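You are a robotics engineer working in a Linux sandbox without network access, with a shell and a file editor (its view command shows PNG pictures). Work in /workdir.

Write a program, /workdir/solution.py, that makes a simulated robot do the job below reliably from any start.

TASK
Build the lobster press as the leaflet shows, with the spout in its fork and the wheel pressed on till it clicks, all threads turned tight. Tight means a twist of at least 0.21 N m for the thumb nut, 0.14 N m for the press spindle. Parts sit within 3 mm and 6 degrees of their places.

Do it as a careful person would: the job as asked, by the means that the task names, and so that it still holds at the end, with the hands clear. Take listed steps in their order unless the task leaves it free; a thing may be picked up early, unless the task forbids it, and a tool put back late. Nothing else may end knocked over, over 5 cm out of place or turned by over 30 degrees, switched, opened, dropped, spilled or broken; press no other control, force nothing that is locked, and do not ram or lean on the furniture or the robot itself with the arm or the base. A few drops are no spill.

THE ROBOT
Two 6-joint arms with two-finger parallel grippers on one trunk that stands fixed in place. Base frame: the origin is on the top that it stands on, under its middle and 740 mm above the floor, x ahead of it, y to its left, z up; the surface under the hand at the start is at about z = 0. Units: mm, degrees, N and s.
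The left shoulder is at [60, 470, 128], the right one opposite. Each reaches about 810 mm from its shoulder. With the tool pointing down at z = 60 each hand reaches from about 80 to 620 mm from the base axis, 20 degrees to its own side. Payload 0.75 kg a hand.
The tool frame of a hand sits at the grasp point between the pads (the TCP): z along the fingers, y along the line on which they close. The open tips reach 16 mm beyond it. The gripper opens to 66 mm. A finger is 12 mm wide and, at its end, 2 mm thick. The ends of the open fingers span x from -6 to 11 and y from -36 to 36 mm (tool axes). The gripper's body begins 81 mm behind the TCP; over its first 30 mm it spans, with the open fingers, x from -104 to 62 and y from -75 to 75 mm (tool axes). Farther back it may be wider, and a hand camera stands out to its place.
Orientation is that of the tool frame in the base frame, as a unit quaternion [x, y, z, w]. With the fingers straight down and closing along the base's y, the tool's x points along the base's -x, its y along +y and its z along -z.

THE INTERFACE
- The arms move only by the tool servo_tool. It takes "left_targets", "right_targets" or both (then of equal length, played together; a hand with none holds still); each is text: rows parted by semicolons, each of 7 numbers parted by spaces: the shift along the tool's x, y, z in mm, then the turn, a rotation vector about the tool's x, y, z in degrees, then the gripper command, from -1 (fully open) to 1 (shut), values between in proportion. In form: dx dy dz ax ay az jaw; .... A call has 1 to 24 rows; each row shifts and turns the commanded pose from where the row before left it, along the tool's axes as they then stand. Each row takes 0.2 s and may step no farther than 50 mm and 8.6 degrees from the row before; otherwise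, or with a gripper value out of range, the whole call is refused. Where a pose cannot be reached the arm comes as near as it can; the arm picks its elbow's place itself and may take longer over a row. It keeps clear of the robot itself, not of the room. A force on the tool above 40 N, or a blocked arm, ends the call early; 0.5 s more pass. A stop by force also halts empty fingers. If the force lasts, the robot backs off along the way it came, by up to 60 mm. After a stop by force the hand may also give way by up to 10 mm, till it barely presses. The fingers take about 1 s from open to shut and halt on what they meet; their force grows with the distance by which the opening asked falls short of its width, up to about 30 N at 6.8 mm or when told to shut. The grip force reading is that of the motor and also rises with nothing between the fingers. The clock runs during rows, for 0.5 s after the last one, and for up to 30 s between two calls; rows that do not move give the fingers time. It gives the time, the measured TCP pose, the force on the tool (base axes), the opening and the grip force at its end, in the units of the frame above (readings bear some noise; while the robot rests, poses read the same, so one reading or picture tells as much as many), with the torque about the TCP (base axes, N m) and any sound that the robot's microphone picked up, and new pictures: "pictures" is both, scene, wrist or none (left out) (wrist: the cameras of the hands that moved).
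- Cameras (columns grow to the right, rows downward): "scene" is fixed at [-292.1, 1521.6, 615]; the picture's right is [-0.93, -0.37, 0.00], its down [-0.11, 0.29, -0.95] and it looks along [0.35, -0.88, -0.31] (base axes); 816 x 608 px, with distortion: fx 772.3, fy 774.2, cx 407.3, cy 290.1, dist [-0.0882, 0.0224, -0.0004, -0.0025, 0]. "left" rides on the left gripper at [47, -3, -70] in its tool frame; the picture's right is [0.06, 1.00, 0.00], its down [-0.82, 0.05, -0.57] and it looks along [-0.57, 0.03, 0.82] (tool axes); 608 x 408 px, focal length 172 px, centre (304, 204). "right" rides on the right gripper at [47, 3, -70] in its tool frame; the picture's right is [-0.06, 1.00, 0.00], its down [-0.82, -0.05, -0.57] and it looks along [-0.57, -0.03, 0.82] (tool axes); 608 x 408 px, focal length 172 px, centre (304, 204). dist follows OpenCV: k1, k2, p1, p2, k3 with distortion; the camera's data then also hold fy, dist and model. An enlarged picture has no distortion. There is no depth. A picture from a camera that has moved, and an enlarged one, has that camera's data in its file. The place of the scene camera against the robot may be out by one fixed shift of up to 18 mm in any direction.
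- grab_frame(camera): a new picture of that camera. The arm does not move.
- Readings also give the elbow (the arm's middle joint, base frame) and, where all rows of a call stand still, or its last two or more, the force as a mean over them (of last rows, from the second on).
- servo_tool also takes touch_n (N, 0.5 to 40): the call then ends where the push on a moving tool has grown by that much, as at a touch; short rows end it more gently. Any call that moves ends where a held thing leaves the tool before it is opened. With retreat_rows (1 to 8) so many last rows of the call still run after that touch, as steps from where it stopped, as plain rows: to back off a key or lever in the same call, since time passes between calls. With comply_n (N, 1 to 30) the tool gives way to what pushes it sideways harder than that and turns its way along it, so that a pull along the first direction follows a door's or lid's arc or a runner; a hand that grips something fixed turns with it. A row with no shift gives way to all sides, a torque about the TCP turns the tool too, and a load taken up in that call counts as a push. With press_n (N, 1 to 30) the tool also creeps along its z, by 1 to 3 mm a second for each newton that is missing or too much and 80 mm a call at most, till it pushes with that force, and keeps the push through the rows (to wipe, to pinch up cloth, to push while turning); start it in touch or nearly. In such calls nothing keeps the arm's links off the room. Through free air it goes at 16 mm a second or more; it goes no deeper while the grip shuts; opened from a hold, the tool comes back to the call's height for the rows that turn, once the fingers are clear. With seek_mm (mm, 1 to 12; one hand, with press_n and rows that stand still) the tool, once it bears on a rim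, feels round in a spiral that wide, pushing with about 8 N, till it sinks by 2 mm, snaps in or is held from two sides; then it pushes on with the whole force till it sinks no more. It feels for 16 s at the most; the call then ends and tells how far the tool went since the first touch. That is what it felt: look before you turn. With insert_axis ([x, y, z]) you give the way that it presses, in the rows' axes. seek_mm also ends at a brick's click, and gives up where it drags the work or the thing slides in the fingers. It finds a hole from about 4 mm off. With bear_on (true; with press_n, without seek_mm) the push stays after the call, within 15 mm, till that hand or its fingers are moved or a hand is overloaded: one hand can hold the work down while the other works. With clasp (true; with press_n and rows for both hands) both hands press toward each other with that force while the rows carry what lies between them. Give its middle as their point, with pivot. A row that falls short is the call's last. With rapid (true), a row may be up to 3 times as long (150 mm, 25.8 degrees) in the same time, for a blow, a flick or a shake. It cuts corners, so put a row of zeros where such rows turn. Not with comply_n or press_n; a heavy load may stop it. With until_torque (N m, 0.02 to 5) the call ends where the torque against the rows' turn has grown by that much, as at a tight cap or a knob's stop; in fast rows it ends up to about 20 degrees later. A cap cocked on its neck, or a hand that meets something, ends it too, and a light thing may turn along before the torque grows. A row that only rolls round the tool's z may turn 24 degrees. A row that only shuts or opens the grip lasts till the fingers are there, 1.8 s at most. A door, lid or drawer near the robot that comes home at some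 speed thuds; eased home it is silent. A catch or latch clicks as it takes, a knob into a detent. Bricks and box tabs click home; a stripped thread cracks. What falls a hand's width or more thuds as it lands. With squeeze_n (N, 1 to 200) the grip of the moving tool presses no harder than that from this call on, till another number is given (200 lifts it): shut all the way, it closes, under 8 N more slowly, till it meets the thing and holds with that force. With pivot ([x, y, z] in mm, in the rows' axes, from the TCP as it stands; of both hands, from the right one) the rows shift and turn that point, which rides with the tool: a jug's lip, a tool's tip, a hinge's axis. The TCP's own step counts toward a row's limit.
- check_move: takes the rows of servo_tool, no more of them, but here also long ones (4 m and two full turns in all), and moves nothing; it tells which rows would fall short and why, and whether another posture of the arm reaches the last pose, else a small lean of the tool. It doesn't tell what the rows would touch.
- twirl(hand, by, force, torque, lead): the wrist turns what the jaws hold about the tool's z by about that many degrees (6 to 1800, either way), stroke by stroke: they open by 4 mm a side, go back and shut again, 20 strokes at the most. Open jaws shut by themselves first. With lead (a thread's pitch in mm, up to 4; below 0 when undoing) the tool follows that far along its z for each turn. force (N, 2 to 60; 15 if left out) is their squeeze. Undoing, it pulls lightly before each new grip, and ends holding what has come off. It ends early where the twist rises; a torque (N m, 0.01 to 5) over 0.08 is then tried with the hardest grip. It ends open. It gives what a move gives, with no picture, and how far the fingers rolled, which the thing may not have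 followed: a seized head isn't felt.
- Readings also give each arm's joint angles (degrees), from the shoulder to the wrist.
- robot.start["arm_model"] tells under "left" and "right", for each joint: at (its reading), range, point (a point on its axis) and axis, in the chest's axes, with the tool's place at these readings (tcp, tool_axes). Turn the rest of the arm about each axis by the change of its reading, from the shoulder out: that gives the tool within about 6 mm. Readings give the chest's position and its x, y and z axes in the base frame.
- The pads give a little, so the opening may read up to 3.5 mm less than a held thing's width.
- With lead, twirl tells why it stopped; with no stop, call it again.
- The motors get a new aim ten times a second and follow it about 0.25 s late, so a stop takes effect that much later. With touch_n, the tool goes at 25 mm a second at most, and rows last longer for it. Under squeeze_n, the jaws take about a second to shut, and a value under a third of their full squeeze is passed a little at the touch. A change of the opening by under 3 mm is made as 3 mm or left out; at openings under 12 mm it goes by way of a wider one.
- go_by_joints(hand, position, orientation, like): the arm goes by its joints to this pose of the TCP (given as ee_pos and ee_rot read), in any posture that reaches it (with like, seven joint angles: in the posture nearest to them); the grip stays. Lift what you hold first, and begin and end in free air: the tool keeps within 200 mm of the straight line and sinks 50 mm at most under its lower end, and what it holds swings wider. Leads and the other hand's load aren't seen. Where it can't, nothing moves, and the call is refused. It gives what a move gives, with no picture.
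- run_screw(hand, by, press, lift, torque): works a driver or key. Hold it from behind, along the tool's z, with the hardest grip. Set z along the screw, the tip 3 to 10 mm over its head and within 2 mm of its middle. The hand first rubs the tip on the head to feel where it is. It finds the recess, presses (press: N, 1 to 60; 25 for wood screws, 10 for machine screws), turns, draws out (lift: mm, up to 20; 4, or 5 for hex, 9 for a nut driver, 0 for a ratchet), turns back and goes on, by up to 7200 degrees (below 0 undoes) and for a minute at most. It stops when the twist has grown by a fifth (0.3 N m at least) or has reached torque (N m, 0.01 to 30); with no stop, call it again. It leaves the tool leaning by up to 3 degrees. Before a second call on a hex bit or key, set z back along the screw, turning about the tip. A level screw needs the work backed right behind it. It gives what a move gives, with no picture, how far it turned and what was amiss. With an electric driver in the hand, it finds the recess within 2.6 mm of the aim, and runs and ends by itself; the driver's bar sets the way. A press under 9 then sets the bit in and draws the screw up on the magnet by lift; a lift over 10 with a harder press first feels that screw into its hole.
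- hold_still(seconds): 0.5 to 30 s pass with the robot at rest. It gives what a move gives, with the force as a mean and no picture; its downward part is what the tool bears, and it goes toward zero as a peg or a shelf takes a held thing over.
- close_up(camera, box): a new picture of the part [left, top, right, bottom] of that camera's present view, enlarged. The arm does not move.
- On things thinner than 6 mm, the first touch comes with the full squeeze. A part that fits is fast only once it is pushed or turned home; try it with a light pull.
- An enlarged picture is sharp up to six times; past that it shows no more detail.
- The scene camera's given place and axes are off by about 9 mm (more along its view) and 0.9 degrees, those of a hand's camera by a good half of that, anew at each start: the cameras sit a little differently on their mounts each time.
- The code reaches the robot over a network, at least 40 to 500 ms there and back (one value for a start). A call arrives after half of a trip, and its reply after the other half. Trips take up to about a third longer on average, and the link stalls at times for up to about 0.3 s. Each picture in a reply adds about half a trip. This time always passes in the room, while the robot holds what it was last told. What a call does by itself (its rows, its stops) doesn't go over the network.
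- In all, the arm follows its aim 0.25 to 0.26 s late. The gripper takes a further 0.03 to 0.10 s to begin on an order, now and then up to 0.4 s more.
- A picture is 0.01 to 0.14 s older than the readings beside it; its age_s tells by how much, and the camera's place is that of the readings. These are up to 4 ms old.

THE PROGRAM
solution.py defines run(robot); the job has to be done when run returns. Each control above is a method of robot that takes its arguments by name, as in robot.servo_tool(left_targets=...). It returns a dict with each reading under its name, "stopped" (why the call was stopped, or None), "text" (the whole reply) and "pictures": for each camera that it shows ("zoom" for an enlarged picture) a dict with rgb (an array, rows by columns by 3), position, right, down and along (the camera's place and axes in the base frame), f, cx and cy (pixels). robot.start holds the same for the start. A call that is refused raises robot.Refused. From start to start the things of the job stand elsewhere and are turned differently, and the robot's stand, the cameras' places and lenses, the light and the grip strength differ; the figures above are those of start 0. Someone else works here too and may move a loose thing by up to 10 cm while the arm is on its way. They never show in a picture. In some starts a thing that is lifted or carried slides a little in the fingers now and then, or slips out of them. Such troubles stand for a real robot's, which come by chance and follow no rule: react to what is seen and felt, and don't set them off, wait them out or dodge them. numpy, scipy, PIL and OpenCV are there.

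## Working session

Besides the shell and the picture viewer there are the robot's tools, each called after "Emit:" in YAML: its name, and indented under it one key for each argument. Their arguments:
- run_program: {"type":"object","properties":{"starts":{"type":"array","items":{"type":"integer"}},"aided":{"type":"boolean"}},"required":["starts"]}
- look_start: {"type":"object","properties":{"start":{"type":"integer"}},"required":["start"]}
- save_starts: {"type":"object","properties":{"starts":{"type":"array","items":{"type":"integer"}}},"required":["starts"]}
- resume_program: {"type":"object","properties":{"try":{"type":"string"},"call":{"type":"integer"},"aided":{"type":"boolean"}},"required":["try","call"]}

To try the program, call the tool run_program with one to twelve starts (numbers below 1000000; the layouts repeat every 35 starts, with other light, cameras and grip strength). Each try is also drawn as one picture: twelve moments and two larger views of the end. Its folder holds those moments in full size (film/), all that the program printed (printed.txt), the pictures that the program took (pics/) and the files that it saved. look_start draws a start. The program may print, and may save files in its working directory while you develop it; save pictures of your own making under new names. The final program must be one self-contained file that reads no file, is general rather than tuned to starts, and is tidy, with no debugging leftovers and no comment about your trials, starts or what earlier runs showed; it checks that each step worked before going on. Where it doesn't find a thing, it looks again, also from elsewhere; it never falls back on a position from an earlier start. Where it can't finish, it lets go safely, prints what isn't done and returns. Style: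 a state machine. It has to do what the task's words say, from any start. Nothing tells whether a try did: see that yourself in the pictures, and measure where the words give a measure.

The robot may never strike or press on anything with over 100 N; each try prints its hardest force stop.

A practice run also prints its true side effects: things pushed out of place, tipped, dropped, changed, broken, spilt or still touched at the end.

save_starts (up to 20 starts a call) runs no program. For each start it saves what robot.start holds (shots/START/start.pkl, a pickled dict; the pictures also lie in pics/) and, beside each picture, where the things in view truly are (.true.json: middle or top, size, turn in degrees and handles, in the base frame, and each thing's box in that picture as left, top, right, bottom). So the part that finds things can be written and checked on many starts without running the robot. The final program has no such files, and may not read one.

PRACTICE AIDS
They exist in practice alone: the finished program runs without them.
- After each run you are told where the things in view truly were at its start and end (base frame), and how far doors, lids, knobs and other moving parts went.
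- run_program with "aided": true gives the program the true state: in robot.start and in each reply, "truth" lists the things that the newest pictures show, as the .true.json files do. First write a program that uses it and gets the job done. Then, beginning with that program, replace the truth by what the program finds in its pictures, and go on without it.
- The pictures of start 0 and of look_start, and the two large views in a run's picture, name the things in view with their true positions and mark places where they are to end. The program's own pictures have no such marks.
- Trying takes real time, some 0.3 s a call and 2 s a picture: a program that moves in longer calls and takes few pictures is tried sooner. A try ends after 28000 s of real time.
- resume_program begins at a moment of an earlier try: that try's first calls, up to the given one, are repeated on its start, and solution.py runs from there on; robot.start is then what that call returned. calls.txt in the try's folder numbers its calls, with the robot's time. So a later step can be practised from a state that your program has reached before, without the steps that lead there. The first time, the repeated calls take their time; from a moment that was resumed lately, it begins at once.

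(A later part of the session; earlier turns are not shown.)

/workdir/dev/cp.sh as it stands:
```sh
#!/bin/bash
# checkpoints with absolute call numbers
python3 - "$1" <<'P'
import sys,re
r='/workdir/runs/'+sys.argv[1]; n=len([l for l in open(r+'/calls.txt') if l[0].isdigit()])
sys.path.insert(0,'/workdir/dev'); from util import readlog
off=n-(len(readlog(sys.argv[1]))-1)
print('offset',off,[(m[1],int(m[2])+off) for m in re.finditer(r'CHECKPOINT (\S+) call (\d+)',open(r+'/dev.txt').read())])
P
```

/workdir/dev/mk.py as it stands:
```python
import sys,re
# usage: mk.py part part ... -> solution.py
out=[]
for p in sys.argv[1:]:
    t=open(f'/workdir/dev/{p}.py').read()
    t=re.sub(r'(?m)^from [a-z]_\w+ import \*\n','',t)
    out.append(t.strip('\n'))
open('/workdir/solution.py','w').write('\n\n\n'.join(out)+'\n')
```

Emit:
run_program:
  starts: [19,8,21,33]
  aided: true

```text
start 19: the program ran to its end; ended at 386 s after 260 calls; force stops 0; side effects: lp nut0 is still touched; picture: runs/023_start19/film.png
truly, at the start (base frame, mm): press base middle [370.0, 83.0, 92.0], turned 169.0 degrees; juice pot middle [295.0, 391.0, 35.0], turned -90.0 degrees; shell basket middle [263.0, 274.0, 46.0], turned -90.0 degrees; plunger middle [421.0, 396.0, 25.0], turned -90.0 degrees; column middle [453.0, -125.0, 72.0], turned -90.0 degrees; column middle [453.0, -200.0, 72.0], turned -90.0 degrees; yoke middle [368.0, -200.0, 25.0], turned -90.0 degrees; thumb nut middle [282.0, -190.0, 18.0], turned 0.0 degrees; thumb nut middle [299.0, -339.0, 14.0], turned 74.0 degrees; press spindle middle [396.0, -65.0, 17.0], turned 74.0 degrees; hand wheel middle [401.0, 278.0, 19.0], turned -90.0 degrees; peg drainer middle [363.0, -200.0, 17.0],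 turned -90.0 degrees; pot tray middle [333.0, 336.0, 8.0], turned -90.0 degrees; lobster press leaflet middle [621.0, 85.0, 133.0], turned -91.0 degrees
truly, at the end (base frame, mm): press base middle [370.0, 83.0, 92.0], turned 169.0 degrees; juice pot middle [371.0, 84.0, 53.0], turned 170.0 degrees; shell basket middle [370.0, 80.0, 68.0], turned 64.0 degrees; plunger middle [370.0, 81.0, 111.0], turned 169.0 degrees; column middle [287.0, 99.0, 90.0], turned 34.0 degrees; column middle [454.0, 67.0, 90.0], turned 19.0 degrees; yoke middle [371.0, 83.0, 168.0], turned 169.0 degrees; thumb nut middle [283.0, 101.0, 198.0], turned -161.0 degrees; thumb nut middle [299.0, -339.0, 14.0], turned 74.0 degrees; press spindle middle [396.0, -65.0, 17.0], turned 75.0 degrees; hand wheel middle [401.0, 278.0, 19.0], turned -90.0 degrees; pot tray middle [333.0, 336.0, 8.0], turned -90.0 degrees; lobster press leaflet middle [621.0, 85.0, 133.0], turned -91.0 degrees; peg drainer middle [363.0, -200.0, 17.0], turned -90.0 degrees

start 8: the program ran to its end; ended at 354 s after 232 calls; force stops 0; side effects: lp nut1 is still touched; picture: runs/023_start8/film.png
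truly, at the start (base frame, mm): press base middle [248.0, 65.0, 92.0], turned -96.0 degrees; juice pot middle [303.0, 381.0, 35.0], turned -89.0 degrees; shell basket middle [272.0, 264.0, 46.0], turned -89.0 degrees; plunger middle [428.0, 387.0, 25.0], turned -89.0 degrees; column middle [453.0, -132.0, 72.0], turned -90.0 degrees; column middle [453.0, -207.0, 72.0], turned -90.0 degrees; yoke middle [368.0, -206.0, 25.0], turned -90.0 degrees; thumb nut middle [404.0, -62.0, 14.0], turned 73.0 degrees; thumb nut middle [271.0, -158.0, 18.0], turned 72.0 degrees; press spindle middle [332.0, -339.0, 17.0], turned -58.0 degrees; hand wheel middle [395.0, 260.0, 19.0], turned 115.0 degrees; peg drainer middle [363.0, -207.0, 17.0], turned -90.0 degrees; pot tray middle [341.0, 327.0, 8.0], turned -89.0 degrees; lobster press leaflet middle [614.0, 69.0, 133.0], turned -90.0 degrees
truly, at the end (base frame, mm): press base middle [248.0, 65.0, 92.0], turned -96.0 degrees; juice pot middle [245.0, 66.0, 53.0], turned -98.0 degrees; shell basket middle [248.0, 67.0, 68.0], turned -52.0 degrees; plunger middle [247.0, 67.0, 111.0], turned 23.0 degrees; column middle [239.0, -18.0, 90.0], turned 53.0 degrees; column middle [257.0, 151.0, 90.0], turned 53.0 degrees; yoke middle [248.0, 65.0, 168.0], turned -96.0 degrees; thumb nut middle [404.0, -62.0, 14.0], turned 73.0 degrees; thumb nut middle [257.0, 150.0, 193.0], turned -156.0 degrees; press spindle middle [332.0, -339.0, 17.0], turned -57.0 degrees; hand wheel middle [395.0, 260.0, 19.0], turned 115.0 degrees; pot tray middle [341.0, 327.0, 8.0], turned -89.0 degrees; peg drainer middle [363.0, -207.0, 17.0], turned -90.0 degrees; lobster press leaflet middle [614.0, 69.0, 133.0], turned -90.0 degrees

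start 21: the program ran to its end; ended at 330 s after 216 calls; force stops 0; side effects: lp nut1 is still touched; picture: runs/023_start21/film.png
truly, at the start (base frame, mm): press base middle [368.0, 37.0, 92.0], turned -170.0 degrees; juice pot middle [324.0, 391.0, 35.0], turned -89.0 degrees; shell basket middle [294.0, 274.0, 46.0], turned -89.0 degrees; plunger middle [449.0, 399.0, 25.0], turned -89.0 degrees; column middle [456.0, -117.0, 72.0], turned -89.0 degrees; column middle [457.0, -192.0, 72.0], turned -89.0 degrees; yoke middle [372.0, -193.0, 25.0], turned -89.0 degrees; thumb nut middle [301.0, -293.0, 18.0], turned -158.0 degrees; thumb nut middle [274.0, -188.0, 18.0], turned 25.0 degrees; press spindle middle [309.0, -99.0, 19.0], turned -19.0 degrees; hand wheel middle [434.0, 265.0, 19.0], turned -119.0 degrees; peg drainer middle [367.0, -193.0, 17.0], turned -89.0 degrees; pot tray middle [362.0, 338.0, 8.0], turned -89.0 degrees; lobster press leaflet middle [627.0, 87.0, 133.0], turned -88.0 degrees
truly, at the end (base frame, mm): press base middle [368.0, 37.0, 92.0], turned -170.0 degrees; juice pot middle [368.0, 39.0, 53.0], turned -169.0 degrees; shell basket middle [369.0, 34.0, 68.0], turned 116.0 degrees; plunger middle [370.0, 35.0, 111.0], turned 87.0 degrees; column middle [285.0, 21.0, 90.0], turned 3.0 degrees; column middle [451.0, 53.0, 90.0], turned 45.0 degrees; yoke middle [368.0, 36.0, 168.0], turned 11.0 degrees; thumb nut middle [301.0, -293.0, 18.0], turned -158.0 degrees; thumb nut middle [285.0, 22.0, 197.0], turned -65.0 degrees; press spindle middle [310.0, -96.0, 19.0], turned 70.0 degrees; hand wheel middle [434.0, 265.0, 19.0], turned -119.0 degrees; pot tray middle [362.0, 338.0, 8.0], turned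 -89.0 degrees; peg drainer middle [367.0, -194.0, 17.0], turned -89.0 degrees; napkin middle [310.0, 641.0, 16.0], its own corners [[349.0, 653.0, 1.0], [399.0, 598.0, 15.0], [298.0, 469.0, 1.0], [214.0, 746.0, 1.0]], 37% lying open; lobster press leaflet middle [627.0, 87.0, 133.0], turned -88.0 degrees

start 33: the program crashed; ended at 311 s after 160 calls; force stops 0; side effects: none; picture: runs/023_start33/film.png
truly, at the start (base frame, mm): press base middle [247.0, 68.0, 92.0], turned 18.0 degrees; juice pot middle [325.0, 395.0, 35.0], turned -90.0 degrees; shell basket middle [293.0, 278.0, 46.0], turned -90.0 degrees; plunger middle [451.0, 400.0, 25.0], turned -90.0 degrees; column middle [453.0, -125.0, 72.0], turned -90.0 degrees; column middle [453.0, -200.0, 72.0], turned -90.0 degrees; yoke middle [409.0, -76.0, 24.0], turned -177.0 degrees; thumb nut middle [279.0, -121.0, 18.0], turned 9.0 degrees; thumb nut middle [422.0, -298.0, 18.0], turned -123.0 degrees; press spindle middle [528.0, -319.0, 15.0], turned -3.0 degrees; hand wheel middle [442.0, 249.0, 20.0], turned -142.0 degrees; peg drainer middle [363.0, -200.0, 17.0], turned -90.0 degrees; pot tray middle [363.0, 340.0, 8.0], turned -90.0 degrees; lobster press leaflet middle [632.0, 76.0, 133.0], turned -91.0 degrees
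truly, at the end (base frame, mm): press base middle [247.0, 68.0, 92.0], turned 18.0 degrees; juice pot middle [248.0, 66.0, 53.0], turned 19.0 degrees; shell basket middle [247.0, 68.0, 68.0], turned 62.0 degrees; plunger middle [248.0, 68.0, 111.0], turned 19.0 degrees; column middle [328.0, 95.0, 90.0], turned 11.0 degrees; column middle [185.0, -33.0, 29.0], turned -130.0 degrees; yoke middle [408.0, -77.0, 24.0], turned -177.0 degrees; thumb nut middle [278.0, -121.0, 18.0], turned 9.0 degrees; thumb nut middle [421.0, -299.0, 18.0], turned -123.0 degrees; press spindle middle [528.0, -319.0, 15.0], turned -3.0 degrees; hand wheel middle [442.0, 249.0, 20.0], turned -142.0 degrees; pot tray middle [363.0, 340.0, 8.0], turned -90.0 degrees; napkin middle [310.0, 641.0, 16.0], its own corners [[349.0, 653.0, 1.0], [399.0, 598.0, 15.0], [298.0, 469.0, 1.0], [214.0, 746.0, 1.0]], 37% lying open; peg drainer middle [362.0, -201.0, 17.0], turned -90.0 degrees
Traceback (most recent call last):
  File "solution.py", line 1646, in run
    z=(pl.end@pl.grip)[:3,:3]; say(f"{k.name} {pl.arm.name} {c:.1f} lean {angle(z[:,2],-UP)*-np.sign(z[2,0]-1e-6):.0f}",home)
       ^^^^^^
AttributeError: 'NoneType' object has no attribute 'end'
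```

```bash
cd /workdir && for s in 19 8 21; do echo "--- $s"; dev/cp.sh 023_start$s; grep -v "settle\|STOP\|CHECK" runs/023_start$s/dev.txt | grep -A40 "^nut" | tail -9 | cut -c1-190; done; echo; grep -v "CHECK" runs/023_start33/dev.txt | tail -32 | cut -c1-190
```

```text
--- 19
offset 0 [('pot', 31), ('basket', 57), ('plunger', 82), ('column', 108), ('column', 142), ('yoke', 174), ('yoke', 191), ('nut', 219), ('nut', 238), ('held', 250), ('touch', 260)]
  #234 lower left 3.1 [1.3 1.1 3.1 0.0 -0.3 0.0] F [-1.7 -1.7 -0.6] w 27.0
  #238 placed 0.73 [1.1 1.0 -2.2 0.5 -0.2 0.0] true-est [-4.07  2.1   2.48] tilt 0 (est 0.5)
nut left 1.7 lean 0 True
  #241 recheck nut True share 0.69/106 grade 0.47 true-est [-4.2   2.13  0.9 ] tilt 0 (est 0.0)
  #243 recheck nut True share 0.69/106 grade 0.49 true-est [-4.28  2.41  0.85] tilt 0 (est 0.1)
  #250 inspect w 26.5 F [-0.1  0.3 -4.3] share 0.66/86 moved [0.1 -0.2 0.7 -0.0 -0.0 0.0] pinch [ 0.07 -0.18  0.7 ] true-est [-4.76  3.15  2.12] tilt 1 (est 0.5)
  #252 inspect w 26.5 F [ 3.2 -4.4 -0.1] share 0.73/86 moved [0.1 0.0 -0.1 -0.1 0.2 -0.0] pinch [ 0.08  0.02 -0.1 ] true-est [-4.05  2.27  1.42] tilt 0 (est 0.2)
  #253 sight share 0.75/400 [-1.5 0.5 -0.2 0.0 -0.5 0.0]
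  #259 lower left 11.6 [-1.9 2.6 11.6 0.1 0.0 -0.0] F [-2.5  2.7 -2.5] w 26.5
--- 8
offset 0 [('pot', 30), ('basket', 59), ('plunger', 81), ('column', 104), ('column', 130), ('yoke', 160), ('nut', 189), ('nut', 210), ('held', 223), ('touch', 232)]
  #203 inspect w 27.0 F [0.5 1.4 0.1] share 0.71/86 moved [0.1 0.1 -0.2 -0.2 -0.1 -0.0] pinch [ 0.1   0.06 -0.2 ] true-est [6.38 2.45 0.33] tilt 0 (est 0.1)
  #206 lower left 4.5 [1.1 0.0 4.5 -0.1 -0.4 0.3] F [-0.5  0.   0.7] w 27.0
  #210 placed 0.88 [1.0 -0.6 -0.2 -0.3 1.2 0.3] true-est [6.73 2.49 0.5 ] tilt 0 (est 1.2)
nut left 1.1 lean 0 True
  #213 recheck nut True share 0.74/106 grade 0.64 true-est [6.74 3.   0.53] tilt 0 (est 0.1)
  #223 inspect w 27.0 F [ 1.4 -1.7 -3.8] share 0.56/90 moved [0.1 0.5 -0.1 -0.0 -0.1 -0.0] pinch [ 0.15  0.55 -0.06] true-est [6.16 2.95 0.83] tilt 1 (est 0.5)
  #225 inspect w 27.0 F [ 2.4 -4.2  1.1] share 0.60/91 moved [0.3 -0.1 -0.5 0.0 0.0 0.0] pinch [ 0.29 -0.06 -0.53] true-est [6.67 1.78 0.85] tilt 1 (est 0.9)
  #227 sight share 0.68/234 [0.2 -0.9 0.8 0.3 -0.0 0.2]
  #231 lower left 6.1 [-0.1 0.8 6.1 -0.3 -0.2 -0.0] F [ 0.   1.2 -3.7] w 27.0
--- 21
offset 0 [('pot', 31), ('basket', 54), ('plunger', 83), ('column', 110), ('column', 136), ('yoke', 169), ('nut', 196), ('held', 207), ('touch', 216)]
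nut right 4.4 lean -10 True
  #198 recheck nut True share 0.71/111 grade 0.65 true-est [-7.48 -1.13  0.89] tilt 0 (est 0.0)
  #207 inspect w 26.0 F [ 0.1  0.5 -3.8] share 0.71/92 moved [-0.5 1.5 0.0 0.0 0.0 0.0] pinch [-0.5   1.54  0.04] true-est [-8.07 -0.98  1.57] tilt 0 (est 0.2)
  #210 inspect w 26.0 F [-1.5 -3.6 -1.7] share 0.75/91 moved [0.1 -0.0 -0.1 0.0 0.1 0.0] pinch [ 0.06 -0.02 -0.15] true-est [-7.75 -1.03  0.9 ] tilt 1 (est 0.7)
  #211 sight share 0.73/255 [0.2 1.1 0.7 -0.2 -0.2 0.1]
  #215 lower left 10.4 [0.6 -0.8 10.4 1.4 -0.7 0.1] F [1.1 0.3 1.3] w 26.0

  #92 settle [0.4 0.9 -1.7 0.6 -0.0 0.1] F [ 0.4 -1.1 -3.3]
  #93 sight share 0.68/184 [0.3 -0.2 0.8 -0.0 -0.1 0.3]
  #97 settle [-0.4 0.1 0.1 -0.1 0.1 -0.3] F [-0.3 -0.3 -3.4]
   # 98 STOP stopped in row 4 (left hand): the force on the tool changed by as much as was asked; the commanded pose now lies on the row's line, as far along as th
  #98 lower left 0.8 [0.7 -0.8 0.8 -0.0 -0.2 -0.3] F [-0.5  0.9 -0.5] w 21.1
  #102 placed 0.92 [1.2 -0.5 1.6 0.3 -0.3 -0.0] true-est [-1.24 -0.05 -1.65] tilt 0 (est 0.4)
column right 0.1 lean 45 True
  #105 recheck column True share 0.88/170 grade 0.73 true-est [-3.86 -2.07  0.19] tilt 0 (est 0.1)
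  #109 settle [-0.5 0.8 -1.4 0.0 0.1 0.4] F [ 1.3  1.3 -2.6]
  #111 settle [0.1 -0.7 0.6 -0.2 -0.1 -0.1] F [-2.1 -4.7 -0.5]
  #114 inspect w 18.7 F [ 0.9  0.5 -5.4] share 0.98/140 moved [-0.5 -0.9 -0.5 -0.0 -0.3 0.0] pinch [-0.21 -0.95 -0.79] true-est [-3.65 -2.89 -1.22] tilt 1 (est 0.7)
  #116 inspect w 18.7 F [ 2.   3.6 -1.8] share 0.99/138 moved [0.2 0.0 0.4 0.1 -0.6 -0.1] pinch [ 0.85  0.15 -0.26] true-est [ 0.68 -1.88  0.41] tilt 1 (est 1.1)
  #120 settle [1.8 -0.9 0.0 0.0 -0.1 -0.5] F [ 0.7  1.7 -1.3]
  #121 sight share 0.86/21 [0.0 0.0 0.0 0.0 0.0 0.0]
  #126 settle [0.0 -0.1 -0.4 -0.1 -0.2 0.3] F [ 4.1  7.9 -1. ]
  #127 lower left -3.5 [0.0 0.7 -3.5 0.2 0.1 -0.1] F [ 4.3  7.3 -0.1] w 18.7
  #130 lower left 1.6 [1.4 1.1 1.6 0.3 -0.1 -0.4] F [ 0.5  0.4 -0.9] w 18.7
  #132 lower left 1.0 [1.2 0.8 1.0 0.3 -0.0 -0.4] F [ 0.4 -0.1 -0.4] w 18.7
  #136 placed 0.92 [0.3 0.8 0.2 0.1 -0.1 -0.4] true-est [-1.02 -1.07  0.3 ] tilt 0 (est 0.2)
column right 0.0 lean 45 True
  #138 recheck column True share 0.90/172 grade 0.73 true-est [-4.48 -2.57  0.06] tilt 0 (est 0.1)
  #140 settle [-1.1 -0.2 1.8 0.3 -0.1 0.2] F [0.3 0.6 1.4]
  #142 settle [0.5 0.2 0.4 0.3 0.0 0.0] F [0.6 1.1 1. ]
  #145 inspect w 20.0 F [ 0.8  1.  -5.7] share 0.98/139 moved [-0.3 0.8 -2.1 -0.3 0.2 0.3] pinch [-0.53  0.23 -1.93] true-est [-3.29 -2.59 -1.1 ] tilt 1 (est 0.5)
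  #148 inspect w 19.8 F [-0.5  0.5 -5.1] share 0.96/143 moved [-0.9 -0.0 3.2 0.0 -1.4 -0.0] pinch [0.61 0.02 1.72] true-est [-0.22 -0.54  0.62] tilt 1 (est 0.5)
  #149 settle [-0.0 0.2 -2.1 -0.5 -0.3 0.0] F [ 3.3  6.  -1.6]
  #150 sight share 0.69/35 [1.5 -3.6 -0.0 0.0 -0.0 -0.1]
  #153 settle [-0.4 0.1 -0.3 0.2 0.0 -0.0] F [-0.7 -0.9 -3. ]
  #155 lower left 7.0 [-0.3 -0.8 7.0 1.2 -0.0 -0.2] F [ 1.2 -1.4  7.1] w 19.8
   # 156 STOP stopped in row 3 (right hand): the force on the tool changed by as much as was asked; the commanded pose now lies on the row's line, as far along as t
  #156 lower left 160.5 [-2.1 -1.0 160.5 3.7 0.4 -0.7] F [-1.6 -0.8 -0.6] w 19.8
  #160 placed 0.24 [5.6 4.7 161.1 4.6 -0.1 -1.0] true-est [ 155.11   53.84 -160.43] tilt 0 (est 4.6)
```

```bash
cd /workdir; wc -l dev/*.py; cat dev/b.sh
```

```text
   464 dev/a_geom.py
    82 dev/b_kin.py
   181 dev/c_arm.py
     9 dev/calls.py
   214 dev/d_parts.py
    21 dev/df.py
    41 dev/dimfit.py
    18 dev/e1.py
    16 dev/e2.py
    45 dev/e3.py
    32 dev/e4.py
    36 dev/e5.py
    17 dev/e6.py
    28 dev/e7.py
    10 dev/e8.py
    16 dev/e9.py
   112 dev/e_room.py
   103 dev/f_calib.py
    34 dev/fake.py
     6 dev/fits.py
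    67 dev/g_find.py
   137 dev/h_grip.py
    39 dev/hooks.py
   149 dev/i_work.py
    82 dev/k0.py
     8 dev/mk.py
    48 dev/models0.py
    11 dev/mont.py
    65 dev/rec.py
     6 dev/show.py
     2 dev/sub.py
    21 dev/t_find.py
    19 dev/t_plan.py
    15 dev/truthroom.py
    81 dev/util.py
  2235 total
#!/bin/bash
cd /workdir; python3 dev/mk.py $(ls dev/[a-z]_*.py | grep -v '/t_' | sed 's/dev\///; s/\.py//') rec truthroom hooks $@ && python3 -m pyflakes solution.py 2>/dev/null | grep -v "imported but unused\|redefinition"; python3 -c "import ast;ast.parse(open('/workdir/solution.py').read())"
```

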